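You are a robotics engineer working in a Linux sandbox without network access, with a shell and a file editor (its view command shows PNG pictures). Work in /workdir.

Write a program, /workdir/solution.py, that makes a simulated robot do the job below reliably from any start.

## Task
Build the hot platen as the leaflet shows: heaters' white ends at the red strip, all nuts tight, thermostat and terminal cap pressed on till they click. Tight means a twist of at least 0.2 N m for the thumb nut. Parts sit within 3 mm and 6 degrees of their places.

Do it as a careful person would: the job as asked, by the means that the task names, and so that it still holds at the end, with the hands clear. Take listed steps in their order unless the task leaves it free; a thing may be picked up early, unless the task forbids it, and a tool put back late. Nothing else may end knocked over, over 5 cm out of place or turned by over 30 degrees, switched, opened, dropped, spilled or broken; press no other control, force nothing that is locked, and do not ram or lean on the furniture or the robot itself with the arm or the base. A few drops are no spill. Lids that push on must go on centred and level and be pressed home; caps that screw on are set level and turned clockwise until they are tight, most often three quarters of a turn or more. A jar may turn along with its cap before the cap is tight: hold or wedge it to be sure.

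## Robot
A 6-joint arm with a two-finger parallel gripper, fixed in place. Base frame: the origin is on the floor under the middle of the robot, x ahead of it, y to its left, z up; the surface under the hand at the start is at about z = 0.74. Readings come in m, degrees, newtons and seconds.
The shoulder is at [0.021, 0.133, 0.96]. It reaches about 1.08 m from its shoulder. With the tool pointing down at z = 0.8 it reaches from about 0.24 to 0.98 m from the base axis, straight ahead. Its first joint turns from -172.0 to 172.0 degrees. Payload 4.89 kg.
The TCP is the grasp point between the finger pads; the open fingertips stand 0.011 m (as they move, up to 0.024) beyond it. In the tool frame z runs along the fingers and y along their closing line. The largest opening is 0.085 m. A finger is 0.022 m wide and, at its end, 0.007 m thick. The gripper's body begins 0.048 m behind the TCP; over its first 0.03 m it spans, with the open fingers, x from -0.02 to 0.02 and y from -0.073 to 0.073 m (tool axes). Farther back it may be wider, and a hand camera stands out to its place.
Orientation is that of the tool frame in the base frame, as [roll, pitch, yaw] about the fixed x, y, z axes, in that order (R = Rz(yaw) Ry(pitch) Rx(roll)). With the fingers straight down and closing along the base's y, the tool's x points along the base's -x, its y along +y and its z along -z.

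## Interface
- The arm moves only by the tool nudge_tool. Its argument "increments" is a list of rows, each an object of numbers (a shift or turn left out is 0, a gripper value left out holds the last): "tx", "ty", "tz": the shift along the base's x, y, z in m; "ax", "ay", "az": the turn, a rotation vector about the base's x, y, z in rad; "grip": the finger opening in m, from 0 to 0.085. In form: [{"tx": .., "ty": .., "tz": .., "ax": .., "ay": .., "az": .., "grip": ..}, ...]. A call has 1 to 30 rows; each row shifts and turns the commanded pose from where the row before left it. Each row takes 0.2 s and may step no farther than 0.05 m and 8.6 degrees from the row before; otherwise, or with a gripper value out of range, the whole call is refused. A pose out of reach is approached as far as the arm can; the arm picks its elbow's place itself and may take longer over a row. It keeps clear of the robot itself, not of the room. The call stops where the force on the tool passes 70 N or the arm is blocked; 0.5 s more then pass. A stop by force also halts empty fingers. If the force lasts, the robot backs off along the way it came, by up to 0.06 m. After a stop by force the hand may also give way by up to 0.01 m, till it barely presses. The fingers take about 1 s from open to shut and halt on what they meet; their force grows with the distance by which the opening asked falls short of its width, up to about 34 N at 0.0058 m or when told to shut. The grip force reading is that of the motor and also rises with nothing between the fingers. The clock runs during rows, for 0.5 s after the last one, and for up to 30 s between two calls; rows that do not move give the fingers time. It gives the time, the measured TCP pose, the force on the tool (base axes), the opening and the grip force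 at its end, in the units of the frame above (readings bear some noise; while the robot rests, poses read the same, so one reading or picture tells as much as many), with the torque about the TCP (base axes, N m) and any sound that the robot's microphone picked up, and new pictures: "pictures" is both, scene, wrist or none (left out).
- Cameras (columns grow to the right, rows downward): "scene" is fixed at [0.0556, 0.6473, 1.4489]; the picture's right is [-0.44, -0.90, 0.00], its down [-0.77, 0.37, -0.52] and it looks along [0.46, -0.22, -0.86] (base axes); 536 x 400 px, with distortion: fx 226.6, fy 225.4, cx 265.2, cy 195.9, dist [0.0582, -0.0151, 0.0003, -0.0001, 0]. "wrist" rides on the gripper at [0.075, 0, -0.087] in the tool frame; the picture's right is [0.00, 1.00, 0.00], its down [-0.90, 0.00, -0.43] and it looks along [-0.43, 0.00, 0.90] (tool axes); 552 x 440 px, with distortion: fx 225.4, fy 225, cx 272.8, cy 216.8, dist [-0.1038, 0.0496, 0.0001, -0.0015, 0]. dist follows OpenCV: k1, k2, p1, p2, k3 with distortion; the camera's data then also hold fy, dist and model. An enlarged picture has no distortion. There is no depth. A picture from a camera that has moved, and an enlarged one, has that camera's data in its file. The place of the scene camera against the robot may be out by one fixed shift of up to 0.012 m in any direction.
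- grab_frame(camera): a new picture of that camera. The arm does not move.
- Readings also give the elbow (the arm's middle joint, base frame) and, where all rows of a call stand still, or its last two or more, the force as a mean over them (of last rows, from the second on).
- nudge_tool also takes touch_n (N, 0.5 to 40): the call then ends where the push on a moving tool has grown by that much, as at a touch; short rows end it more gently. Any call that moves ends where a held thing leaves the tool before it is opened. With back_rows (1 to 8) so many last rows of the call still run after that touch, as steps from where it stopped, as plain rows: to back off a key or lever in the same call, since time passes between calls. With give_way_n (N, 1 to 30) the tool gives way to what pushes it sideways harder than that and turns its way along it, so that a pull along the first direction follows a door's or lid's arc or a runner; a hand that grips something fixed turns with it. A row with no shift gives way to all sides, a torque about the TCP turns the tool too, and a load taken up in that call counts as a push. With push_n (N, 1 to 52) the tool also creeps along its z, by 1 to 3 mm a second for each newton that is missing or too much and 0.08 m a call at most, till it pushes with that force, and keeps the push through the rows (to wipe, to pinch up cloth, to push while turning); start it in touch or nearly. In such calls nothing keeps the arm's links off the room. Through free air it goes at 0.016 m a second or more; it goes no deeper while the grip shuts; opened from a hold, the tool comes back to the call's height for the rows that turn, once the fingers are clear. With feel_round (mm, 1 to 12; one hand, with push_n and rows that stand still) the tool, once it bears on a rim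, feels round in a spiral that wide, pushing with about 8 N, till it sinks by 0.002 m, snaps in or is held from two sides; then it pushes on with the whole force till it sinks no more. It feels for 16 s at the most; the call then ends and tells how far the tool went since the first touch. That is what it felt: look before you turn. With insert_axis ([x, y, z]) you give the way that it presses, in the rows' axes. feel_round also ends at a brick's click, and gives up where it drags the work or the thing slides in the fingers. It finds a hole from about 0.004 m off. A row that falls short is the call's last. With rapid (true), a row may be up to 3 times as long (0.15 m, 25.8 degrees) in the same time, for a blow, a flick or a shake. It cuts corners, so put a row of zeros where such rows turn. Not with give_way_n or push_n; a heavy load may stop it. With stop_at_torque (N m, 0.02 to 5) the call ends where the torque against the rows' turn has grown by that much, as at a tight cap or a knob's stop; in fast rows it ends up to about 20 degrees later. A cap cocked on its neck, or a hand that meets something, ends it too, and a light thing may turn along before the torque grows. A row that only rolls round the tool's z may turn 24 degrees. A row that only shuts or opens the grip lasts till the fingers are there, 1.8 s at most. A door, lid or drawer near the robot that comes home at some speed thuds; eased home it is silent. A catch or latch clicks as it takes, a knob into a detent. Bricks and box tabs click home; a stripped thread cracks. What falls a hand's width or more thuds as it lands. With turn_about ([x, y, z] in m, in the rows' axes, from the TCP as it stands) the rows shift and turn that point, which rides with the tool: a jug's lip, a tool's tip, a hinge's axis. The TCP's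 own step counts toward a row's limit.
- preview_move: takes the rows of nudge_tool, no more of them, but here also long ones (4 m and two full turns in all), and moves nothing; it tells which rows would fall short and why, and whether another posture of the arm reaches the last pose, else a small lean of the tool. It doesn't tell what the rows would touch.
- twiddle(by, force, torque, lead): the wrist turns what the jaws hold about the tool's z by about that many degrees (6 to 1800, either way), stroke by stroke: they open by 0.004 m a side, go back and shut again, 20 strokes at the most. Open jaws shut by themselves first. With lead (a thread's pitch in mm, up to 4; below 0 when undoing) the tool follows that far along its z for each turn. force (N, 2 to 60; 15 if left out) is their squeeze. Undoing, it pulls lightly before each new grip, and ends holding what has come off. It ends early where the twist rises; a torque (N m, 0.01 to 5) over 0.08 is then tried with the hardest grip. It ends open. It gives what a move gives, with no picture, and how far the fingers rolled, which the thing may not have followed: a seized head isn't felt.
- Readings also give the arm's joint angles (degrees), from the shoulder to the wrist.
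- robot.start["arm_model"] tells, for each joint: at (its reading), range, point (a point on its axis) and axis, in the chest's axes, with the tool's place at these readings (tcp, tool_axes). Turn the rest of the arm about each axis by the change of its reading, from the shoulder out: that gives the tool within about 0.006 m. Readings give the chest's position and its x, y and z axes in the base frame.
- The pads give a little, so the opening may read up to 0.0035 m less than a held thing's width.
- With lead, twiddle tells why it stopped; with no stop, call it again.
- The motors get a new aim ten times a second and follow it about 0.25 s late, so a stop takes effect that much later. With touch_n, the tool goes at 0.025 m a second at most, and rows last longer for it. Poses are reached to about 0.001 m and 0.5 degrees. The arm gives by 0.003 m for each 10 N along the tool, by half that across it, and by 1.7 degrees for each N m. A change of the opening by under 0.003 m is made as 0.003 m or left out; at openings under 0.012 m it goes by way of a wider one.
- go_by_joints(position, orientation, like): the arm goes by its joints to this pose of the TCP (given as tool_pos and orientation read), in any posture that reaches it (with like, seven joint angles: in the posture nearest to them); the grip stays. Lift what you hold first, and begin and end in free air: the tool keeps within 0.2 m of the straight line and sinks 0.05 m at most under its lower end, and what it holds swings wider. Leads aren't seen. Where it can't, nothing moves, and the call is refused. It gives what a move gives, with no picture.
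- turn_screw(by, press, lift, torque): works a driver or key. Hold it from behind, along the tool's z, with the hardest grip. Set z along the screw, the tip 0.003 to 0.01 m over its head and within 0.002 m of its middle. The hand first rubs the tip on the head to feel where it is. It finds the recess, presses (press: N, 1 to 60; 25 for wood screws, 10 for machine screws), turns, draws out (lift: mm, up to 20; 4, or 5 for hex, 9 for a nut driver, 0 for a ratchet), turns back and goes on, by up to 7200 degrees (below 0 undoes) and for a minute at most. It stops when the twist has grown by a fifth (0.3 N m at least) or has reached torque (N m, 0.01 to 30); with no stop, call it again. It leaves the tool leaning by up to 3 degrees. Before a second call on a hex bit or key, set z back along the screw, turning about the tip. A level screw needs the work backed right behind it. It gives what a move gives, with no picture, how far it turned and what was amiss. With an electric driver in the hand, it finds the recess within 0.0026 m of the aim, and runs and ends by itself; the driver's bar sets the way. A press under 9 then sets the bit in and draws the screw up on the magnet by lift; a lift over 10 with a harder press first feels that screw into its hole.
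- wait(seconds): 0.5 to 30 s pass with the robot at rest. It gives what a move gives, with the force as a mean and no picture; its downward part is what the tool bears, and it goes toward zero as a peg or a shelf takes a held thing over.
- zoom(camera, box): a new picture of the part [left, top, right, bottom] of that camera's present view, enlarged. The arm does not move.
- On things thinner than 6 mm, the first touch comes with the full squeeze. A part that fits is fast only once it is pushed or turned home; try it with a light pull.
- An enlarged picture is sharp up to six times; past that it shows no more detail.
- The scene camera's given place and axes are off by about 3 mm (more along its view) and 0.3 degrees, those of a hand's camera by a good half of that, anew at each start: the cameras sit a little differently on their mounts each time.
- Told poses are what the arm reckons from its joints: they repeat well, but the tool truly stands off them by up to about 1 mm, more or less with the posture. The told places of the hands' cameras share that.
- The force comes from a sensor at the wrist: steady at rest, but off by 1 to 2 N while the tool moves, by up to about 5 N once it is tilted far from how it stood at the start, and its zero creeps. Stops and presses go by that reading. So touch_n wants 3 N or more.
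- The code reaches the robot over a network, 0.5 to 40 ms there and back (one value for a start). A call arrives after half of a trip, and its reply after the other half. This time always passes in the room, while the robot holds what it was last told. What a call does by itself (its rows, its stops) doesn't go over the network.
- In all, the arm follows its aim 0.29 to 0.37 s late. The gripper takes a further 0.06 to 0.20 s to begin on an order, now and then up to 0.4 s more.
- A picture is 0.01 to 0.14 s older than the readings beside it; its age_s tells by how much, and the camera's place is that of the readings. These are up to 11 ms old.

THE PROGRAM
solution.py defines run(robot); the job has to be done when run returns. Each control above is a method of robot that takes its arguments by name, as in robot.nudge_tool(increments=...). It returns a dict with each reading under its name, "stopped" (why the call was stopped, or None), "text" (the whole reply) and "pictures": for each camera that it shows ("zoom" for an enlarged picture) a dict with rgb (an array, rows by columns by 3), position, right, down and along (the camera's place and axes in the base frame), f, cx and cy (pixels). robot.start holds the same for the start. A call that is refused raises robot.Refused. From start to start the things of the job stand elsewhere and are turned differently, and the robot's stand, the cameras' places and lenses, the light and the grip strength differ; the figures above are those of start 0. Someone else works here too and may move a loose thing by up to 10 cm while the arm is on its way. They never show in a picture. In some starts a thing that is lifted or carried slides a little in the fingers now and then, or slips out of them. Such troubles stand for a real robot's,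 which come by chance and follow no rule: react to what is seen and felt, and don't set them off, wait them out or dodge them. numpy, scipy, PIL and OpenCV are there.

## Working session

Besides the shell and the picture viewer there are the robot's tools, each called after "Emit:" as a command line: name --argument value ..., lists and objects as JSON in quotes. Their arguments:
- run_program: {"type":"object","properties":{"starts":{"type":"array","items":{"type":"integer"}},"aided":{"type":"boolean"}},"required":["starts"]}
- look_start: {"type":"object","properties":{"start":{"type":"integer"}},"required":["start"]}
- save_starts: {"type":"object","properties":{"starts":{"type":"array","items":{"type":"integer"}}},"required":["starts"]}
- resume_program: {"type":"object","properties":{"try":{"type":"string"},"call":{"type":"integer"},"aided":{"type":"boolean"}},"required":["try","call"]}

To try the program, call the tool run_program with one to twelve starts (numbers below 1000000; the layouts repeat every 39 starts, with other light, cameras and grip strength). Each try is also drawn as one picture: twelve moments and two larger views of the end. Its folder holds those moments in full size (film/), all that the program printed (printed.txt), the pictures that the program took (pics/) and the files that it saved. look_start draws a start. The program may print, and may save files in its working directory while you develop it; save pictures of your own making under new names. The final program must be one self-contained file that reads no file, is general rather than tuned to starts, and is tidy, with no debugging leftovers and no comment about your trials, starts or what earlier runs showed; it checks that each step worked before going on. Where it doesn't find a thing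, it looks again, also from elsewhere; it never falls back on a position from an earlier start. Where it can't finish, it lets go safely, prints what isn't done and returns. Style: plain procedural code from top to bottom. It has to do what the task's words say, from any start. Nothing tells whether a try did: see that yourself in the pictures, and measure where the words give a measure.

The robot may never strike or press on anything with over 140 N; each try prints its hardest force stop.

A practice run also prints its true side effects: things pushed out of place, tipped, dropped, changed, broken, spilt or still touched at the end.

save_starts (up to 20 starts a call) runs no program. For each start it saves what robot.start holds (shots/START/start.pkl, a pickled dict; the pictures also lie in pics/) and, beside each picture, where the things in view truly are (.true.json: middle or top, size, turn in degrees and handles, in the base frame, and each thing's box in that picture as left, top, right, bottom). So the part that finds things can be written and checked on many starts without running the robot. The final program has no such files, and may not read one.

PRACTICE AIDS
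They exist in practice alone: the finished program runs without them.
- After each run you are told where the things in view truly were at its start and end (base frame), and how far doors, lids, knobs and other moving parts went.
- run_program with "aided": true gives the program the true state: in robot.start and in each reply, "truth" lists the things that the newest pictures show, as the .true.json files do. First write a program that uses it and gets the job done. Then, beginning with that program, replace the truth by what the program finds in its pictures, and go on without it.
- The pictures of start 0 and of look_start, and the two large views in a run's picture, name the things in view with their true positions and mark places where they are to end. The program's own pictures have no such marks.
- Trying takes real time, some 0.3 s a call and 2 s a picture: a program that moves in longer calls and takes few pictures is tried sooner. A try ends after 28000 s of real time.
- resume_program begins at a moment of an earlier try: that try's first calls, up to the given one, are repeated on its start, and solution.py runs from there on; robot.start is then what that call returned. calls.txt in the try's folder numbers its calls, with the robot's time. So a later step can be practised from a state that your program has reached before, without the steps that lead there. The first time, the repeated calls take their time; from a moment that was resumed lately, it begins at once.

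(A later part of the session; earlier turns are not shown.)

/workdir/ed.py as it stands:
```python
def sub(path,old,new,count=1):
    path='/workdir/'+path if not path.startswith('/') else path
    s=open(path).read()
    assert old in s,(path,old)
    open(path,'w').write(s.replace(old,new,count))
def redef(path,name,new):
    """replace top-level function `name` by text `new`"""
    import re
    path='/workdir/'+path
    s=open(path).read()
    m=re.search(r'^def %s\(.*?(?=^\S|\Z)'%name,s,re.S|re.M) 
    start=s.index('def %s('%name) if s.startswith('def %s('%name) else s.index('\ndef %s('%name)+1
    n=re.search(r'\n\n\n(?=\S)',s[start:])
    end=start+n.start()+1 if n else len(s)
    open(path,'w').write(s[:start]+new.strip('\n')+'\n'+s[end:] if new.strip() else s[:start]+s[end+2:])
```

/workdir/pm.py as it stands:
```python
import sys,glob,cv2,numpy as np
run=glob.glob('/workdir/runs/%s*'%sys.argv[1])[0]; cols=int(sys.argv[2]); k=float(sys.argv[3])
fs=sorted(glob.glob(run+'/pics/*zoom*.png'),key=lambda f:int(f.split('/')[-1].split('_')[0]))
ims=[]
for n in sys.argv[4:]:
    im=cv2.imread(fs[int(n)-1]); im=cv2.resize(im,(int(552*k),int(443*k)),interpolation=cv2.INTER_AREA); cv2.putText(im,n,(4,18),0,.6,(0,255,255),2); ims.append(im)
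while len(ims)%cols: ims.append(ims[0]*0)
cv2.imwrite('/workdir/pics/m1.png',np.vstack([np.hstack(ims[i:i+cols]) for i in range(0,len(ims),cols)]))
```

```bash
cd /workdir
cat > lg.sh <<'E'
#!/bin/bash
# condensed log
grep -v 'drift\|identify\|> inspect\|sightings\|add_part  ->\|offset_in_seat  \[\|inspect  ->\|take  -> \[\|lower  -> True\|finish  -> True' /workdir/runs/$1*/log.txt | sed 's/stopped in row [0-9]*: //; s/the force on the tool changed by as much as was asked.*/TOUCH/; s/it sank and bears again.*/SANK/; s/nudge_tool //; s/  */ /g; s/ c[0-9]* p/ p/' | cut -c1-${2:-150}
E
chmod +x lg.sh; ./lg.sh 017_start0 | sed -n '4,400p' | grep -v 'refit\|aim_at \[0. 0. 0. 0'
```

```text
 55 p20 calibrate -> True 
 55 p20 calibrate [565.5 522.8 739.5 -0. -0. -44.8][ 0.4 -1.89 1.63 -1.93 -0.07 -0.87] [0.76]
 64 p22 vs truth [ 0.5 -0.6 -0.9] tilt 4 2.6
 64 p22 > add_part heater
 64 p22 plan_grasp -> (4.69,[315.4 696.4 769.5 180. 0. 14.9]) 
 67 p23 vs truth [-1.1 -0.8 -2.8] tilt 4 2.8
 77 p24 measure_held [ 0.1 0. 19.3 -180. -2.2 180. ] d[-0. 0. 0.6 -0. -0.5 0. ] [0.79 0.79]
 77 p24 vs truth [ 0.1 0.4 -1.1] tilt 5 0.5
 77 p25 track_base [-0.1 -0.2 0. 0. -0. -0. ] [0.84 0.84 0.84]
 80 p25 start [ -0. 0.2 13.5 -179.9 2.2 -135.1]
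 86 p26 track_base [ 0.3 0.2 0. 0. -0. 0. ] [0.87 0.87 0.87]
 86 p27 offset_in_seat heater (-46.8,0,22.2,90) 0 -> [ 0.1 1.4 -0.9 -0. 0.7 -0.1] 
 86 p27 vs truth [ 0.5 0.6 -1.2] tilt 0 0.7
 93 p29 vs truth [ 0.1 -0.9 -1.3] tilt 0 0.6
 93 p29 > add_part heater
 93 p29 plan_grasp -> (3.19,[ 481.1 679.1 777.1 -180. 0. -112. ]) 
 96 p30 vs truth [ 0.9 0.1 -2.2] tilt 0 0.5
 104 p31 measure_held [ -0.3 0. 20.3 180. 0.7 180. ] d[ 0.4 0. -0.1 -0. -0.1 0. ] [0.8 0.7]
 104 p31 vs truth [ 1.1 0.2 -2.6] tilt 0 0.4
 104 p32 track_base [-0.2 -0.3 -0. -0. -0. 0. ] [0.77 0.77 0.77]
 111 p32 start [ -0.2 -0.1 13.4 179.6 -0.5 -134.9]
 117 p33 track_base [-0.1 0.1 0. 0. -0. 0. ] [0.81 0.81 0.81]
 117 p34 offset_in_seat heater (46.8,0,22.2,90) 0 -> [-2.3 -0.8 0.2 0. -0.3 -0. ] 
 117 p34 vs truth [-0.6 -0.5 -0.1] tilt 0 0.3
 124 p36 vs truth [ 0.6 0.2 -0.3] tilt 0 0.3
 124 p36 > add_part heater
 124 p36 plan_grasp -> (4.6,[ 414.6 706.2 778.1 -180. 0. -111.8]) 
 128 p37 vs truth [ 0.9 0.8 -1.6] tilt 0 0.2
 139 p37 set_down -> None 
 146 p39 vs truth [ 0.5 -0.2 0.2] tilt 0 0.1
 146 p39 > add_part heater
 146 p39 plan_grasp -> (24.6,[ 414.5 705.8 778.5 -180. 0. -111.7]) 
 149 p40 resting_places -> ([372.5 621.8 746.2 0. 0. 153.3],[372.5 621.8 746.2 0. 0. -26.7]) 
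 149 p40 plan_grasp -> (3.2,[ 417.4 713.2 778.5 -180. 0. -111.7]) 
 153 p41 vs truth [ 0.4 -0. -1.2] tilt 0 0.1
 158 p42 measure_held [ 7.2 -0. 20.5 180. 0.2 -180. ] d[ 0.1 -0. 0.2 -0. -0.3 -0. ] [0.84 0.82]
 158 p42 vs truth [-0.3 0. -1.8] tilt 0 0.3
 167 p42 set_down -> None 
 172 p44 vs truth [-0.5 -0.4 0. ] tilt 0 0.6
 172 p44 > add_part heater
 172 p44 plan_grasp -> (5.95,[372.5 620.6 766.4 180. 0. -26.9]) 
 174 p45 vs truth [-0.6 -0.5 -0.3] tilt 0 0.6
 184 p46 measure_held [ -0.8 0. 20.8 180. -0.6 179.9] d[ 0.5 0. -0. -0. -0.2 0.1] [0.78 0.78]
 184 p46 vs truth [ 0.3 0.2 -0.5] tilt 0 0.1
 184 p47 track_base [ 0.4 -0. 0. 0. -0. 0. ] [0.82 0.82 0.82]
 190 p47 start [ 0.2 0. 14.4 -180. 0.4 -135. ]
 196 p48 track_base [-0.1 -0.2 0. 0. -0. -0. ] [0.84 0.84 0.84]
 196 p49 offset_in_seat heater (-17.6,0,22.2,90) 0 -> [-0.2 -0.1 -0.3 -0. 0.3 -0. ] 
 196 p49 vs truth [-0.3 -0.5 -0.7] tilt 0 0.3
 202 p51 vs truth [ 0.1 -0.4 0.2] tilt 0 0.8
 202 p51 > add_part heater
 202 p51 plan_grasp -> (4.61,[ 448.1 692.6 778.6 -180. 0. -111.9]) 
 206 p52 vs truth [-0. -0.1 -1.5] tilt 0 0.6
 214 p53 measure_held [ -0. 0. 20.3 180. 0.7 180. ] d[-0.5 0. 0.4 -0. -0.2 0. ] [0.86 0.8 ]
 214 p53 vs truth [-0.4 -0.8 -1.1] tilt 1 0.2
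 214 p54 track_base [-0.1 0.3 0. 0. -0. -0. ] [0.85 0.85 0.84]
 215 p54 start [ -0.1 0.1 14.1 180. -0.6 -134.6]
 222 p55 track_base [-0.1 -0.1 0. 0. -0. -0. ] [0.86 0.86 0.86]
 222 p56 offset_in_seat heater (17.6,0,22.2,90) 0 -> [ 0.2 -0.2 0. 0. 0. 0.2] 
 222 p56 vs truth [-1. -0.8 -0.3] tilt 0 0.0
 230 p58 vs truth [-0.1 -0.1 0. ] tilt 0 0.0
 230 p58 > add_part thermostat
 230 p58 plan_grasp -> (1.21,[ 656.9 576.9 772.4 180. 0. -150. ]) 
 234 p59 vs truth [-0.2 0.2 0. ] tilt 0 0.0
 241 p60 measure_held [ 0.6 0.2 32.5 180. 0. 180. ] d[-0.2 0.2 0. -0. -0. 0. ] [0.59 0.59 0.6 0.42 0.59 0.59 0.32 0.58]
 241 p60 vs truth [-0.3 -0.7 0.1] tilt 0 0.0
 241 p61 track_base [ 0. -0. 0. 0. -0. 0.] [0.81 0.81 0.81]
 249 p61 start [ 0.3 -0.1 11.4 -180. -0.1 -149.7]
 251 p61 . {'touch_n': 6} [-0.1 -0.1 1.7] F [-0.5, 0.9, 1.0] 0.0156 TOUCH
 252 p61 . {'push_n': 22} [0. 0.3 0.6] F [-4.7, -1.7, 18.4] [-3.54, -1.39, 14.56] 0.0156 snap 
 253 p61 . {} [0. 0.4 0.6] F [-3.3, -1.4, 10.7] 0.0156 
 254 p61 . {} [0. 0.4 0.6] F [-2.2, -0.6, 6.6] 0.0156 
 258 p62 track_base [-0.1 0.1 -0. 0. -0. 0. ] [0.81 0.8 0.8 ]
 258 p63 offset_in_seat thermostat (0,20,26,0) 0 -> [-0.1 0. 0.7 -0.3 0.3 0. ] 
 258 p63 vs truth [-0.6 -0.1 0.2] tilt 0 0.4
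 263 p65 vs truth [-0.4 0.1 0.5] tilt 0 0.0
 263 p65 > add_part sensor
 263 p65 plan_grasp -> (2.27,[ 656.4 705.9 781.3 -180. 5. -135. ]) 
 267 p66 vs truth [-0.4 -0.5 0.5] tilt 0 0.0
 275 p67 measure_held [ 1.5 0.3 40.4 -179.9 -4.9 -180. ] d[ 0.1 0.3 -0. 0.1 -0. -0. ] [0.74 0.77]
 275 p67 vs truth [-0.8 -1. -0.5] tilt 1 0.3
 275 p68 track_base [ 0.1 -0. 0. 0. -0. -0.1] [0.82 0.82 0.82]
 276 p68 start [ -0. -0. 15.3 179.9 5.2 -149.8]
 282 p69 track_base [ 0.1 -0. -0. -0. -0. 0.1] [0.79 0.79 0.79]
 282 p70 offset_in_seat sensor (0,-20,17,0) 0 -> [ 0.3 0. -0.2 -0.2 -0.1 0. ] 
 282 p70 vs truth [-0.5 -0.8 -0.2] tilt 0 0.2
 291 p72 vs truth [-0.4 -1.1 0. ] tilt 0 0.0
 291 p72 > add_part bar
 291 p72 plan_grasp -> (5.06,[ 174. 864. 766.3 -180. 0. -144. ]) 
 295 p73 vs truth [-0.2 -0.8 -0.1] tilt 0 0.1
 304 p74 measure_held [ 23.9 0.2 26.4 -180. -0. 179.9] d[ 0.1 0.2 -0.4 0. 0.1 0.1] [0.85 0.85]
 304 p74 vs truth [-0.2 -0.3 -0.1] tilt 0 0.2
 304 p75 track_base [-0.1 0.4 -0. 0. -0. -0.1] [0.7 0.7 0.7]
 311 p75 start [ 0.2 -0. 54.2 -179.9 0.1 135.3]
 317 p75 . {'touch_n': 6} [ 0.1 -0.3 0.4] F [0.2, 0.0, -2.1] 0.0179 TOUCH
 320 p76 track_base [ 0.2 -0.2 0. 0. -0. -0.1] [0.66 0.66 0.66]
 320 p77 offset_in_seat bar (0,52,28.6,0) 0 -> [-0.1 -0.2 -0.1 0.2 -0.4 0.4] 
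 320 p77 vs truth [-0.9 -0.7 -1. ] tilt 0 0.4
 324 p79 vs truth [-0.5 -0.9 0. ] tilt 0 0.0
 324 p79 > add_part bar
 324 p79 plan_grasp -> (4.74,[352.9 508.2 766.3 180. 0. 154.3]) 
 327 p80 vs truth [-0.2 -1. -0.1] tilt 0 0.1
 335 p81 measure_held [ 15.5 0.1 29.6 180. -2.9 -0.1] d[-0.2 -0.1 -3.7 -0. 3. 0.1] [0.68 0.97]
 335 p81 vs truth [-0.3 -0.3 -0.9] tilt 2 2.9
 335 p82 track_base [-0.5 -0. -0. -0. -0. 0.2] [0.63 0.63 0.62]
 342 p82 start [ -0.8 -0.2 54.1 180. -3. 135.1]
 350 p83 track_base [ 0. 0.1 0. 0. -0. -0. ] [0.65 0.65 0.64]
 350 p84 offset_in_seat bar (0,-52,28.6,0) 0 -> [-0. 0. 0. 0.1 -0.5 -0. ] 
 350 p84 vs truth [-0.4 0.2 -0.9] tilt 0 0.5
 359 p86 vs truth [-0.9 -1.2 0. ] tilt 0 0.0
 359 p86 > add_part block
 359 p86 plan_grasp -> (5.51,[494.9 819.8 766.4 180. -10. 134.3]) 
 362 p87 vs truth [-0.5 -0.7 -0.1] tilt 0 0.0
 373 p87 set_down -> None 
 378 p89 vs truth [-0.6 -0.9 0. ] tilt 0 0.0
 378 p89 > add_part block
 378 p89 plan_grasp -> (5.61,[ 485.5 826.2 766.9 -176. 0. -45.7]) 
 384 p90 vs truth [ 0.4 -0.7 -0. ] tilt 0 0.1
 393 p91 measure_held [ 0.1 0.1 27.4 -179.9 0. 179.9] d[ 0. 0.1 -0.3 0.1 -0.2 0.1] [0.82 0.84]
 393 p91 vs truth [ 0.6 -0.5 -0.1] tilt 4 0.2
 393 p92 track_base [ 1. 0.3 0. -0. -0. -0.5] [0.25 0.32 0.33]
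 400 p92 start [ 0.7 0.5 44. 179.8 0. -45.4]
 404 p92 . {'touch_n': 6} [ 0.4 -0. 26.7] F [-0.1, 0.3, 0.2] 0.0384 TOUCH
 405 p92 . {'push_n': 5} [ 0.4 -0. 26.7] F [-0.9, -0.1, 4.5] [-0.55, 0.02, 3.25] 0.0384 
 410 p92 . {'push_n': 8, 'feel_round': 3} [-0. -0. 0.7] F [0.5, 0.9, 1.3] [-1.2, -0.14, 2.86] 0.0384 SANK
 414 p93 track_base [-0.1 1.5 0. -0. -0. 0.3] [0.37 0.51 0.51]
 414 p94 offset_in_seat block (0,52,38.8,0) 0 -> [ 0.4 -1. 0.4 0.4 -0. 0.1] 
 414 p94 vs truth [ 0.5 -0.6 -0.3] tilt 0 0.4
 420 p96 vs truth [-0.6 -1.4 0. ] tilt 0 0.0
 420 p96 > add_part block
 420 p96 plan_grasp -> (5.41,[ 311.3 857.8 766.1 -180. 0. -139. ]) 
 425 p97 vs truth [-0.8 -0.9 0.1] tilt 0 0.0
 433 p98 measure_held [ -23.6 0.2 29.1 -180. -4.1 179.8] d[-0.4 0.2 -3.1 0. 4. 0.2] [0.69 0.87]
 433 p98 vs truth [-0.6 -0.3 -0.4] tilt 4 3.9
 433 p99 track_base [-0.9 -1.5 0. 0. 0. 0.1] [0.19 0.27 0.27]
 435 p99 start [ -0. 0.1 43.9 180. 3.9 134.8]
 443 p100 track_base [-0.2 -0.1 0. -0. 0. 0.1] [0.36 0.36 0.36]
 443 p101 offset_in_seat block (0,-52,38.8,0) 0 -> [-0.1 0.2 0.7 0.2 0. -0.2] 
 443 p101 vs truth [-0.3 -0.5 -0.1] tilt 0 0.2
 448 p103 vs truth [-0.8 -0.1 0. ] tilt 0 0.0
 448 p103 > add_part spacer
 448 p103 plan_grasp -> (1.49,[ 456.2 463.9 767.4 -180. 0. -135. ]) 
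 454 p104 vs truth [-1.1 -0.5 0.1] tilt 0 0.0
 461 p105 measure_held [ -0.2 0.2 27.2 -180. -0.1 0. ] d[-0.2 -0.2 0.1 0. -0.1 -0. ] [0.7 0.7 0.7 0.69 0.7 0.7 0.7 0.7 ]
 461 p105 vs truth [-0.6 -0.4 -0.3] tilt 0 0.0
 461 p106 track_base [ 0.7 0.1 0. -0. -0. -0. ] [0.44 0.43 0.44]
 461 p107 aim_at [-0. 0.4 0. -0. -0. -0. ] [1.]
 463 p107 start [ -0.3 -0.1 32. -180. -0.2 -134.9]
 470 p108 track_base [-0.1 0.2 0. 0. -0. -0.1] [0.41 0.41 0.41]
 470 p109 offset_in_seat spacer (-72,52,51,0) 0 -> [-0.3 -0.1 0.5 0.1 -0. 0. ] 
 470 p109 vs truth [-0.5 -0.2 0. ] tilt 0 0.1
 476 p111 vs truth [-0.6 -0.8 0. ] tilt 0 0.0
 476 p111 > add_part spacer
 476 p111 plan_grasp -> (0.869,[ 555.4 732.2 767.4 -180. 0. -135. ]) 
 481 p112 vs truth [-0.6 -0.6 0. ] tilt 0 0.1
 489 p113 measure_held [ 0.4 0.2 27. -179.9 -0. 0. ] d[-0.3 -0.2 0. 0.1 -0. -0. ] [0.79 0.79]
 489 p113 vs truth [-0.3 -0.4 0.1] tilt 0 0.2
 489 p114 track_base [ 0.2 -0.8 -0. 0. -0. 0. ] [0.26 0.27 0.27]
 489 p115 aim_at [-0.4 0.3 0. -0. -0. -0. ] [0.96]
 492 p115 start [ 0.1 -0.1 32.4 179.8 0.2 -165. ]
 500 p116 track_base [-0.2 -0.1 0. 0. 0. -0. ] [0.27 0.26 0.27]
 500 p117 offset_in_seat spacer (72,52,51,0) 0 -> [-0.3 0.2 0.9 -0.2 -0.2 0. ] 
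 500 p117 vs truth [-1. -0.4 0.4] tilt 0 0.3
 505 p119 vs truth [-0.3 -0.2 0. ] tilt 0 0.0
 505 p119 > add_part spacer
 505 p119 plan_grasp -> (1.11,[ 774.7 545.8 767.4 180. 0. -150. ]) 
 509 p120 vs truth [-0.6 -0.6 0. ] tilt 0 0.0
 517 p121 measure_held [ -0.5 0.2 26.4 -179.9 -0.1 -0. ] d[-0.1 -0.2 0. 0.1 0. 0. ] [0.68 0.68 0.69 0.68 0.69 0.69 0.69 0.69]
 517 p121 vs truth [-0.3 -0.8 0.2] tilt 0 0.2
 517 p122 track_base [-0.3 0.3 0. 0. 0. 0.1] [0.42 0.42 0.42]
 517 p123 aim_at [-0.2 0.1 0. -0. -0. -0. ] [1.]
 521 p123 start [ -0.2 -0.1 32.2 179.8 0.3 -150.1]
 528 p124 track_base [ 0.1 -0. 0. -0. -0. 0. ] [0.43 0.43 0.42]
 528 p125 offset_in_seat spacer (72,-52,51,0) 0 -> [-0.1 -0. 0.6 0. -0.2 -0. ] 
 528 p125 vs truth [-0.4 -0.9 0.1] tilt 0 0.2
 535 p127 vs truth [-0.1 -1.1 0. ] tilt 0 0.0
 535 p127 > add_part spacer
 535 p127 plan_grasp -> (1.36,[ 713.9 577.9 767.4 180. 0. -150. ]) 
 540 p128 vs truth [ 0. -0.7 0.1] tilt 0 0.1
 548 p129 measure_held [ -0.1 0.2 27.2 -180. -0.2 -0. ] d[ 0.1 -0.2 0. 0. 0.1 0. ] [0.56 0.56 0.55 0.55 0.55 0.56 0.54 0.57]
 548 p129 vs truth [-0.3 -0.8 -0.6] tilt 0 0.2
 548 p130 track_base [-0.1 0.3 0. 0. -0. -0.1] [0.52 0.52 0.52]
 548 p131 aim_at [-0.1 0.1 -0. -0. -0. -0. ] [1.]
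 550 p132 measure_held [ -0.1 0.2 27.2 -179.9 -0.2 -0. ] d[ 0. -0. 0. 0. 0. 0.] [0.56 0.57 0.57 0.55 0.56 0.56 0.54 0.58]
 550 p132 vs truth [-0.3 -0.8 -0.5] tilt 0 0.2
 550 p133 track_base [0. 0. 0. 0. 0. 0.] [0.49 0.48 0.48]
 550 p134 aim_at [-0.2 0.1 -0. -0. -0. -0. ] [1.]
 551 p135 measure_held [ -0. 0.2 27.1 -179.9 -0.2 -0. ] d[0. 0. 0. 0. 0. 0.] [0.56 0.56 0.56 0.55 0.56 0.56 0.55 0.57]
 551 p135 vs truth [-0.3 -0.8 -0.4] tilt 0 0.3
 551 p136 track_base [-0. -0. 0. 0. 0. 0.] [0.49 0.49 0.49]
 551 p137 aim_at [-0.2 0.1 -0. -0. -0. -0. ] [1.]
 559 p137 start [ 0.4 -0.1 31.4 180. -0.6 -150.2]
 562 p137 . {'touch_n': 6} [ 0.4 -0.3 14.6] F [-0.7, 0.2, 0.2] 0.0156 TOUCH
 564 p137 . {'push_n': 5} [ 0.5 -0.1 8.4] F [0.1, 0.1, -0.3] [-0.28, 0.22, -0.34] 0.0156 
 581 p137 . {'push_n': 8, 'feel_round': 3} [ 2. 4.8 -0.4] F [-7.7, 1.2, 7.6] [0.25, -0.79, 7.56] 0.0147 
 582 p137 . {} [ 2.1 4.7 -0.4] F [-7.0, -1.2, 3.9] 0.0147 
 583 p137 . {} [ 2.1 4.6 -0.4] F [-6.6, -0.5, 1.8] 0.0147 
 586 p138 track_base [ 0.2 0.8 0. -0. -0. -2.4] [0.2 0.45 0.46]
 586 p139 offset_in_seat spacer (-72,-52,51,0) 0 -> [ 0.2 0.1 1. -0.1 0.2 -0. ] 
 586 p139 vs truth [-0.5 -1. 0.5] tilt 0 0.2
 592 p141 vs truth [-1.2 -0.2 0.5] tilt 0 0.0
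 592 p141 > add_part cover
 592 p141 plan_grasp -> (2.26,[ 901.2 369.4 798.5 -180. 5. -165. ]) 
 596 p142 vs truth [-0.5 -0.2 0.4] tilt 0 0.2
 604 p143 measure_held [ 3.6 -0. 59. 175. 0.1 -89. ] d[ 0. 0.2 -0.2 -0. -0.1 -0. ] [0.91 0.91]
 604 p143 vs truth [-0.5 -0.7 -0.5] tilt 0 0.3
 611 p143 start [ 0.2 -0.2 16.6 179.7 4.9 -136.4]
 617 p144 offset_in_seat cover (0,0,41,0) 0 -> [ 0.4 -0.2 0.1 0.1 0. -0. ] 
 617 p144 vs truth [-0.6 -1.1 0.1] tilt 0 0.1
 624 p146 > add_part nut
 624 p146 plan_grasp -> (0.889,[ 550.5 314.3 770.1 180. 0. -150. ]) 
 636 p148 measure_held [ -0.1 0.2 30.5 -179.9 -0.2 -0. ] d[-0.4 -0.2 0.1 0.1 0. 0. ] [0.94 0.96]
 636 p149 track_base [ 0.2 -0.2 -0. 0. -0. -0.1] [0.88 0.88 0.88]
 636 p150 aim_at [-0.3 0.2 0. -0. -0. -0. ] [0.98]
 638 p150 start [ -0.5 0.1 15.6 -179.8 0.1 -137.2]
 641 p150 . {'touch_n': 6} [-0.6 -0.1 6.1] F [-0.7, 0.3, 0.1] 0.0253 TOUCH
 643 p151 track_base [ 0.2 0.1 -0. 0. -0. 0.1] [0.86 0.86 0.87]
 643 p152 offset_in_seat nut (-72,52,68,0) 0.003 -> [-0.3 0.1 5.2 -0.3 -0.6 -0. ] 
 718 p152 . twiddle {'by': 1800, 'force': 20, 'torque': 0.3, 'lead': 1.0} [-0.9 0.2 1.9] F [0.1, 0.5, -0.1] [0.05, 0.79, -0.07] 0.038 1050.0 
 782 p152 . twiddle {'by': 1800, 'force': 20, 'torque': 0.3, 'lead': 1.0} [-0.6 0.6 -1.6] F [-0.4, 0.5, 0.2] [-0.45, 0.6, 0.23] 0.0375 900.0 
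 817 p152 . twiddle {'by': 1800, 'force': 20, 'torque': 0.3, 'lead': 1.0} [-1.1 -0.2 -1.5] F [-1.4, 0.5, -0.5] [-1.23, 0.33, -0.41] 0.0375 229.0 the t
 818 p152 tighten -> True 
 818 p153 track_base [-0.4 -0.2 -0. 0. -0. 0.1] [0.87 0.87 0.87]
 818 p154 offset_in_seat nut (-72,52,68,0) 0 -> [-0.2 -0.3 0.3 0.1 -0.1 0. ] 
 824 p156 vs truth [-0.1 -0.9 0.5] tilt 0 0.0
 824 p156 > add_part nut
 824 p156 plan_grasp -> (0.921,[ 526.9 392.1 770.1 180. 0. -150. ]) 
 828 p157 vs truth [-0.4 -0.6 0.5] tilt 0 0.0
 835 p158 measure_held [ 0.4 0.2 30.3 -180. -0. -180. ] d[-0.2 0.2 -0. 0. -0. -0. ] [0.94 0.95]
 835 p158 vs truth [-0.3 -0.1 -0.3] tilt 0 0.3
 835 p159 track_base [ 0.3 -0.5 -0. 0. -0. 0.1] [0.82 0.84 0.84]
 835 p160 aim_at [-0.5 0.3 0. -0. -0. -0. ] [1.]
 837 p160 start [ -0.2 0.1 14.9 -179.9 0.2 -152.2]
 839 p160 . {'touch_n': 4} [-0.3 0.1 6.1] F [0.5, 0.8, -0.5] 0.0244 TOUCH
 842 p161 track_base [-0.2 0.3 -0. 0. 0. 0. ] [0.81 0.81 0.81]
 842 p162 offset_in_seat nut (72,52,68,0) 0.003 -> [-0.4 0.3 5.3 -0.1 0.4 0. ] 
 842 p162 vs truth [ 0.1 0.2 -0.7] tilt 0 0.4
 913 p162 . twiddle {'by': 1800, 'force': 20, 'torque': 0.3, 'lead': 1.0} [-0.7 0.3 2.4] F [-0.5, 0.7, 0.2] [-0.33, 0.49, 0.08] 0.0375 1050.0 
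 976 p162 . twiddle {'by': 1800, 'force': 20, 'torque': 0.3, 'lead': 1.0} [-1.3 -0.4 0.2] F [-0.7, 0.5, -0.4] [-0.69, 0.49, -0.69] 0.0375 900.0 
 1012 p162 . twiddle {'by': 1800, 'force': 20, 'torque': 0.3, 'lead': 1.0} [-0.7 -0. -0.6] F [-0.3, 0.2, -0.4] [-0.31, 0.29, -0.42] 0.038 228.0 the tw
 1013 p162 tighten -> True 
 1013 p163 track_base [-0.1 -0.1 0. -0. 0. -0.1] [0.73 0.74 0.73]
 1013 p164 offset_in_seat nut (72,52,68,0) 0 -> [-0.3 -0.3 0.3 -0.1 -0.1 -0. ] 
 1013 p164 vs truth [-0.5 -0.3 0.3] tilt 0 0.2
 1018 p166 > add_part nut
 1018 p166 plan_grasp -> (0.965,[ 692.3 423. 770.1 -180. 0. -165. ]) 
 1030 p168 measure_held [ -0.6 0.2 30.4 180. -0.1 0. ] d[-0.2 -0.2 0.1 -0. 0. -0. ] [0.92 0.92]
 1030 p169 track_base [-0.5 -0.1 0. -0. 0. -0. ] [0.85 0.85 0.85]
 1030 p170 aim_at [-0.3 0.3 0. -0. -0. -0. ] [1.]
 1038 p170 start [ 0.3 -0.1 15.1 179.8 -0.3 -152.5]
 1041 p170 . {'touch_n': 6} [ 0. -0.4 6.2] F [-0.8, 0.3, -0.1] 0.0253 TOUCH
 1043 p171 track_base [ 0.3 -0.1 0. -0. 0. 0. ] [0.78 0.78 0.78]
 1043 p172 offset_in_seat nut (72,-52,68,0) 0.003 -> [-0.5 0.1 5.6 -0.5 -0.2 0. ] 
 1113 p172 . twiddle {'by': 1800, 'force': 20, 'torque': 0.3, 'lead': 1.0} [0.4 0.3 1.4] F [-0.1, 0.5, -0.5] [-0.13, 0.72, -0.46] 0.0384 1050.0 
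 1176 p172 . twiddle {'by': 1800, 'force': 20, 'torque': 0.3, 'lead': 1.0} [-0.1 -0. -0.7] F [-0.2, 0.2, -0.7] [-0.41, 0.35, -0.53] 0.0384 900.0 
 1212 p172 . twiddle {'by': 1800, 'force': 20, 'torque': 0.3, 'lead': 1.0} [-0.1 -0. -1. ] F [-0.3, 0.9, -0.2] [-0.31, 0.73, -0.28] 0.038 228.0 the tw
 1214 p172 tighten -> True 
 1214 p173 track_base [-0.1 0.1 0. -0. 0. -0.1] [0.74 0.74 0.74]
 1214 p174 offset_in_seat nut (72,-52,68,0) 0 -> [-0.5 -0.2 0.3 -0.1 -0.3 0. ] 
 1219 p176 > add_part nut
 1219 p176 plan_grasp -> (1.82,[641.5 409.4 770.1 180. 0. 165. ]) 
 1233 p178 measure_held [ -0.1 0.2 29.5 180. -0.1 0. ] d[-0.2 -0.2 -0. -0. 0. -0. ] [0.91 0.9 ]
 1233 p179 track_base [ 0.3 0.3 0. 0. -0. -0. ] [0.77 0.77 0.77]
 1233 p180 aim_at [-0.2 0.3 0. -0. -0. -0. ] [0.98]
 1240 p180 start [ 0.1 0.1 14.9 179.9 -0.1 -137.3]
 1242 p180 . {'touch_n': 4} [-0.2 -0.1 6.1] F [-1.5, 0.9, -0.3] 0.0248 TOUCH
 1245 p181 track_base [-0.3 -0.1 0. 0. -0. 0.1] [0.73 0.73 0.73]
 1245 p182 offset_in_seat nut (-72,-52,68,0) 0.003 -> [-0.2 0.2 5.5 -0.4 -0.4 -0. ] 
 1314 p182 . twiddle {'by': 1800, 'force': 20, 'torque': 0.3, 'lead': 1.0} [ 0.1 -0.1 3.2] F [-0.4, 1.3, -0.7] [-0.45, 1.0, -0.8] 0.0375 1050.0 
 1376 p182 . twiddle {'by': 1800, 'force': 20, 'torque': 0.3, 'lead': 1.0} [-0.2 0.5 1. ] F [-0.4, 0.3, -0.7] [-0.38, 0.09, -0.88] 0.0375 900.0 
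 1411 p182 . twiddle {'by': 1800, 'force': 20, 'torque': 0.3, 'lead': 1.0} [-0.3 0.2 0.7] F [-0.8, 0.8, -1.1] [-0.96, 0.93, -1.01] 0.038 203.0 the twi
 1412 p182 tighten -> True 
 1412 p183 track_base [ 0.2 0.3 0. 0. 0. -0. ] [0.71 0.72 0.72]
 1412 p184 offset_in_seat nut (-72,-52,68,0) 0 -> [-0.4 0.1 -0.2 -0.1 -0.2 -0. ] 
 1419 p186 vs truth [-0.9 -0. 0. ] tilt 0 0.0
 1419 p186 > add_part cap
 1419 p186 plan_grasp -> (1.24,[717.1 192. 769.2 180. 0. 180. ]) 
 1423 p187 vs truth [-1.2 0.1 -0. ] tilt 0 0.0
 1432 p188 measure_held [ 0.5 0.2 29.3 180. -0.1 180. ] d[ 0.1 0.2 -0.1 -0. -0. 0. ] [0.95 0.95]
 1432 p188 vs truth [-1.1 -0.1 0.3] tilt 0 0.2
 1432 p189 track_base [ 0.3 -0.4 -0. 0. 0. 0.1] [0.63 0.62 0.63]
 1432 p190 aim_at [-0.2 -0.1 0. 0. 0. -0. ] [0.88]
 1439 p190 start [ -0.4 -0.2 13.1 -180. 0.2 -151.8]
 1443 p190 . {'push_n': 22} [0.3 0.1 0.2] F [-4.4, -1.7, 19.2] [-2.97, -0.7, 15.26] 0.0239 snap 
 1444 p190 . {} [0.3 0.1 0.2] F [-1.5, 1.5, 11.0] 0.0239 
 1445 p190 . {} [0.3 0.1 0.2] F [-1.0, 2.1, 9.0] 0.0239 
 1446 p190 . {} [0.3 0. 0.2] F [-0.9, 2.4, 6.7] 0.0239 
 1450 p191 track_base [-0.3 0.2 -0. 0. 0. -0. ] [0.56 0.55 0.55]
 1450 p192 offset_in_seat cap (0,55,73,0) 0 -> [ 0. -0. -0.1 0.1 -0.1 -0. ] 
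 1450 p192 vs truth [-0.9 -0.5 -0.6] tilt 0 0.2
 1452 p192 END 20
```

```bash
cd /workdir && ./lg.sh 017_start1 130 | grep -v 'refit\|aim_at \[0. 0. 0. 0\|vs truth' | awk '/add_part block/{n++} n>=1' | head -48; echo; ./lg.sh 017_start1 130 | grep -c set_down;  grep -v drift runs/017_start2/log.txt | tail -32 | cut -c1-150 | grep -v 'identify\|truth'
```

```text
 637 p124 > add_part block
 637 p124 plan_grasp -> (5.25,[378. 871.1 766.9 176. 0. 175.1]) 
 650 p125 . {'touch_n': 5} [-199.2 496.4 -26.9] F [0.6, -0.6, -0.7] 0.0385 TOUCH
 653 p125 set_down -> None 
 658 p127 > add_part block
 658 p127 plan_grasp -> (5.75,[366.2 870.7 766.4 180. -10. -4.7]) 
 677 p128 set_down -> None 
 682 p130 > add_part block
 682 p130 plan_grasp -> (5.81,[366.7 870.9 766.4 180. 10. 175.2]) 
 697 p132 measure_held [ -5.9 -0.4 28.1 180. 10.2 0.1] d[-0. 0.4 0.2 -0. -0.1 -0.1] [0.9 0.9]
 697 p133 track_base [-0.2 -0.3 0. 0. -0. -0. ] [0.39 0.39 0.39]
 703 p133 start [ -0.2 -0.1 44.2 179.8 10.5 134.4]
 710 p134 track_base [-0. 2. -0. 0. -0. -0.4] [0.43 0.43 0.43]
 710 p135 offset_in_seat block (0,52,38.8,0) 0 -> [-0.2 -1.6 0.2 0.6 -0.1 0.2] 
 716 p137 > add_part block
 716 p137 plan_grasp -> (4.49,[ 405.2 698.9 766.1 -180. 0. -138.6]) 
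 729 p139 measure_held [ 23.9 -0.2 26.4 -179.8 0.2 -179.8] d[-0.1 -0.2 0.2 0.2 0. -0.2] [0.92 0.92]
 729 p140 track_base [0. 0. 0. 0. 0. 0.] [0.14 0.21 0.22]
 731 p141 track_base [0. 0. 0. 0. 0. 0.] [0.08 0.18 0.25]
 733 p142 recover_base -> False 
 739 p142 . {'touch_n': 5} [-223.2 233.8 -39.1] F [-0.2, -1.2, 0.3] 0.0381 TOUCH
 742 p142 set_down -> None 
 747 p144 > add_part block
 747 p144 plan_grasp -> (5.26,[ 368.8 668.2 766.1 -180. 0. -138.7]) 
 761 p146 measure_held [ -24.6 -0.2 26.1 -180. -0.2 179.7] d[-0.1 -0.2 0.1 0. 0.1 0.3] [0.92 0.92]
 761 p147 track_base [0. 0. 0. 0. 0. 0.] [0.21 0.22 0.22]
 763 p148 track_base [0. 0. 0. 0. 0. 0.] [0.11 0.24 0.24]
 765 p149 recover_base -> False 
 774 p149 set_down -> None 
 780 p151 > add_part block
 780 p151 plan_grasp -> (5.31,[ 411.4 706.2 766.1 180. 0. -138.9]) 
 792 p153 measure_held [ 31.8 -0.1 26.4 -179.9 0. -179.6] d[ 0.2 -0.1 -0. 0.1 0.1 -0.4] [0.95 0.95]
 792 p154 track_base [0. 0. 0. 0. 0. 0.] [0.18 0.21 0.21]
 794 p155 track_base [0. 0. 0. 0. 0. 0.] [0.07 0.19 0.23]
 796 p156 recover_base -> False 
 803 p156 . {'touch_n': 5} [-216.8 241.1 -38.8] F [0.2, -1.4, 1.0] 0.0381 TOUCH
 806 p156 set_down -> None 
 812 p158 > add_part block
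 812 p158 plan_grasp -> (5.81,[ 397.9 695.8 767.2 -180. -20. -138.9]) 
 824 p158 shove -> None 
 833 p161 > add_part block
 833 p161 plan_grasp -> (4.48,[ 449.3 742.6 766.1 -180. 0. -137.8]) 
 846 p163 measure_held [ 23.5 -0.4 26.4 -179.9 -0.2 179.8] d[-0.1 -0.4 0.1 0.1 -0. 0.2] [0.92 0.92]
 846 p164 track_base [0. 0. 0. 0. 0. 0.] [0.2 0.22 0.22]
 848 p165 track_base [0. 0. 0. 0. 0. 0.] [0.08 0.2 0.23]
 850 p166 recover_base -> False 
 859 p166 set_down -> None 
 865 p168 > add_part block

18
   230 c172 p73  plan_grasp  -> (inf,None) 
   232 c174 p74  resting_places  -> ([153.7 720.1 746.2 0. 0. 169.6],[153.7 720.1 746.2 0. 0. -10.4]) 
   232 c174 p74  plan_grasp  -> (177,[ 215.5 1013.7 768.2 -172. -45. 43.8]) 
   232 c174 p74  shove  -> None 
   232 c174 p74 add_part  -> None 
   232 c174 p74 > inspect heater [ 254 1054  752]
   234 c176 p75  sightings ({}) heater -> (([ 253 1052  752],48),([101 900 752],44)) 
   238 c180 p77 inspect  -> None 
   238 c180 p77 > inspect heater [449 667 752]
   242 c182 p78  sightings ({}) heater -> (([479 567 752],44),([636 730 752],132)) 
   244 c184 p79  sightings ({}) heater -> (([307 407 752],136),([481 565 752],44),([466 462 772],132)) 
   246 c186 p80 inspect  -> ([ 478.2 563.5 746.1 -0. -0. -135.2],({},{})) 
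   246 c186 p80 > add_part heater
   246 c186 p80  plan_grasp  -> (inf,None) 
   249 c188 p81  resting_places  -> ([628.2 653.5 746.2 0. 0. 143.4],[628.2 653.5 746.2 0. 0. -36.6]) 
   249 c188 p81  plan_grasp  -> (inf,None) 
   260 c191 p81     . nudge_tool {'touch_n': 6} [-82.3  32.8 -13.2] F [-0.4, 0.3, 0.1]  0.0   stopped in row 9: the force on the tool changed by as mu
   263 c193 p81  shove  -> None 
   263 c193 p81 add_part  -> None 
   263 c193 p81 > inspect heater [478 564 746]
   266 c195 p82  sightings ({}) heater -> (([496 583 752],44),([660 706 752],136),([587 449 762],52),([465 461 772],132)) 
   268 c197 p83 inspect  -> ([ 495.4 581.1 744.7 0.  0.2 -135.2],({},{})) 
   270 c198 p83 END 3
```

```bash
cd /workdir && grep 'inspect  ->\|identify\|sightings' runs/017_start2/log.txt | cut -c1-150 | sed -n '20,48p'; python pm.py 017_start2 4 0.55 72 73 75 77 78 80 82 83
```

```text
   165 c112 p43  sightings ({}) heater -> (([ 426 1050  752],128),([ 300 1092  752],44)) 
   167 c114 p44  identify ([ 425.7 1051.5 751.8 0.1 -2.5 -54.6],0.49)
   167 c114 p44 inspect  -> ([ 425.7 1051.5 751.8 0.1 -2.5 -54.6],({},{})) 
   171 c118 p46  sightings ({}) heater -> (([ 432 1063  752],144),([ 426 1049  752],128),([ 300 1091  752],44)) 
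   174 c120 p47  identify ([ 425.9 1050.7 751.8 0.1 -2.8 -54.4],0.511)
   174 c120 p47 inspect  -> ([ 425.9 1050.7 751.8 0.1 -2.8 -54.4],({},{})) 
   178 c124 p49  sightings ({}) heater -> (([ 424 1052  752],128),([ 300 1092  752],44)) 
   180 c126 p50  identify ([ 425.7 1052.1 751.1 0. -1.7 -53.6],0.458)
   180 c126 p50 inspect  -> ([ 425.7 1052.1 751.1 0. -1.7 -53.6],({},{})) 
   184 c130 p52  sightings ({}) heater -> (([ 426 1050  752],128),([ 300 1091  752],44)) 
   187 c132 p53  identify ([ 425.6 1051.3 751.7 0.1 -2.5 -54.5],0.481)
   187 c132 p53 inspect  -> ([ 425.6 1051.3 751.7 0.1 -2.5 -54.5],({},{})) 
   191 c136 p55  sightings ({}) heater -> (([ 432 1063  752],144),([ 300 1090  752],44)) 
   193 c138 p56  identify ([ 429. 1065.1 753.1 -0. -0.4 -35.3],0.441)
   193 c138 p56 inspect  -> ([ 429. 1065.1 753.1 -0. -0.4 -35.3],({},{})) 
   197 c142 p58  sightings ({}) heater -> (([ 426 1051  752],128),([ 301 1092  752],44)) 
   200 c144 p59  identify ([ 425.3 1051.9 751.8 0. -1.4 -53.4],0.414)
   202 c146 p60  identify ([ 299.7 1093.1 753.3 0. -1.2 43.6],0.472)
   202 c146 p60 inspect  -> ([ 299.7 1093.1 753.3 0. -1.2 43.6],({},{})) 
   206 c150 p62  sightings ({}) heater -> (([ 267 1063  752],44),([173 970 752],44)) 
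   208 c152 p63  sightings ({}) heater -> (([115 913 752],44),([ 259 1057  752],44)) 
   210 c154 p64  identify ([ 257.3 1057.2 752.5 -0. -0.9 44.2],0.485)
   210 c154 p64 inspect  -> ([ 257.3 1057.2 752.5 -0. -0.9 44.2],({},{})) 
   214 c158 p66  sightings ({}) heater -> (([ 255 1053  752],44),([105 903 752],44)) 
   217 c160 p67  identify ([ 253.8 1053.6 752.5 0. -1.9 43.8],0.465)
   217 c160 p67 inspect  -> ([ 253.8 1053.6 752.5 0. -1.9 43.8],({},{})) 
   221 c164 p69  sightings ({}) heater -> (([ 255 1054  752],44),([101 900 752],44)) 
   223 c166 p70  identify ([ 254. 1054.1 752.  0. -1.3 44. ],0.46)
   223 c166 p70 inspect  -> ([ 254. 1054.1 752.  0. -1.3 44. ],({},{})) 
```

View /workdir/pics/m1.png

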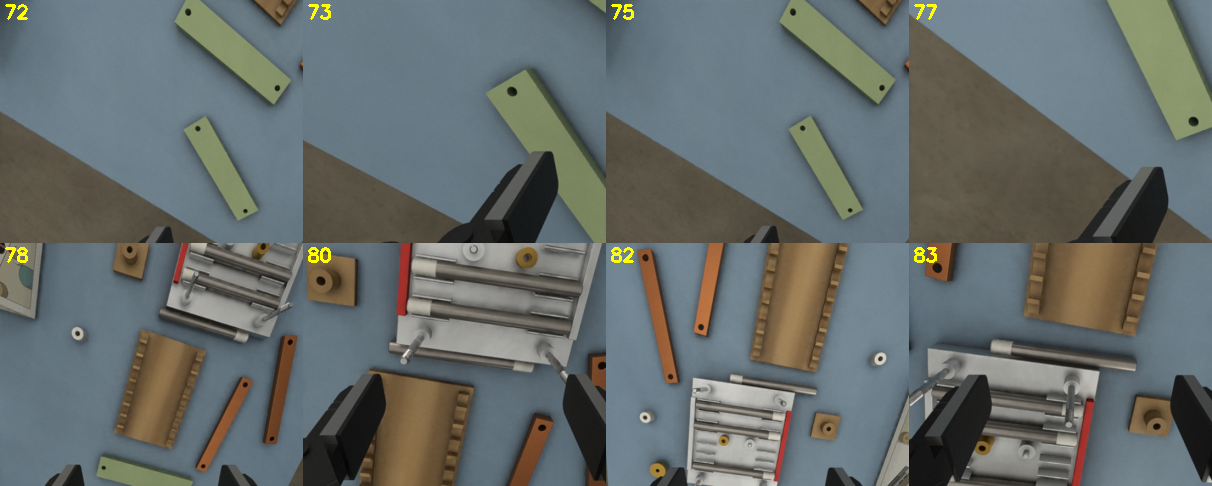

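```bash
cd /workdir && ls && wc -l src/*.py && cat build.sh
```

```text
__pycache__
ba0.py
build.sh
dev.py
ed.py
exp1.py
exp2.py
exp3.py
exp_head.py
geo.py
lg.sh
lib0.py
meas.py
meas2.py
mont.py
mount1.npy
off.py
pics
pm.py
runs
shots
solution.py
src
start0
stop_nut.py
   66 src/a_head.py
  155 src/b_shapes.py
  155 src/c_fit.py
   21 src/d_view.py
  141 src/e_find.py
  167 src/f_arm.py
  221 src/g_look.py
  164 src/h_plan.py
  326 src/i_job.py
 1416 total
#!/bin/bash
cd /workdir
cat src/*.py > solution.py
for extra in "$@"; do cat $extra.py >> solution.py; done
python -m py_compile solution.py && wc -l solution.py
```

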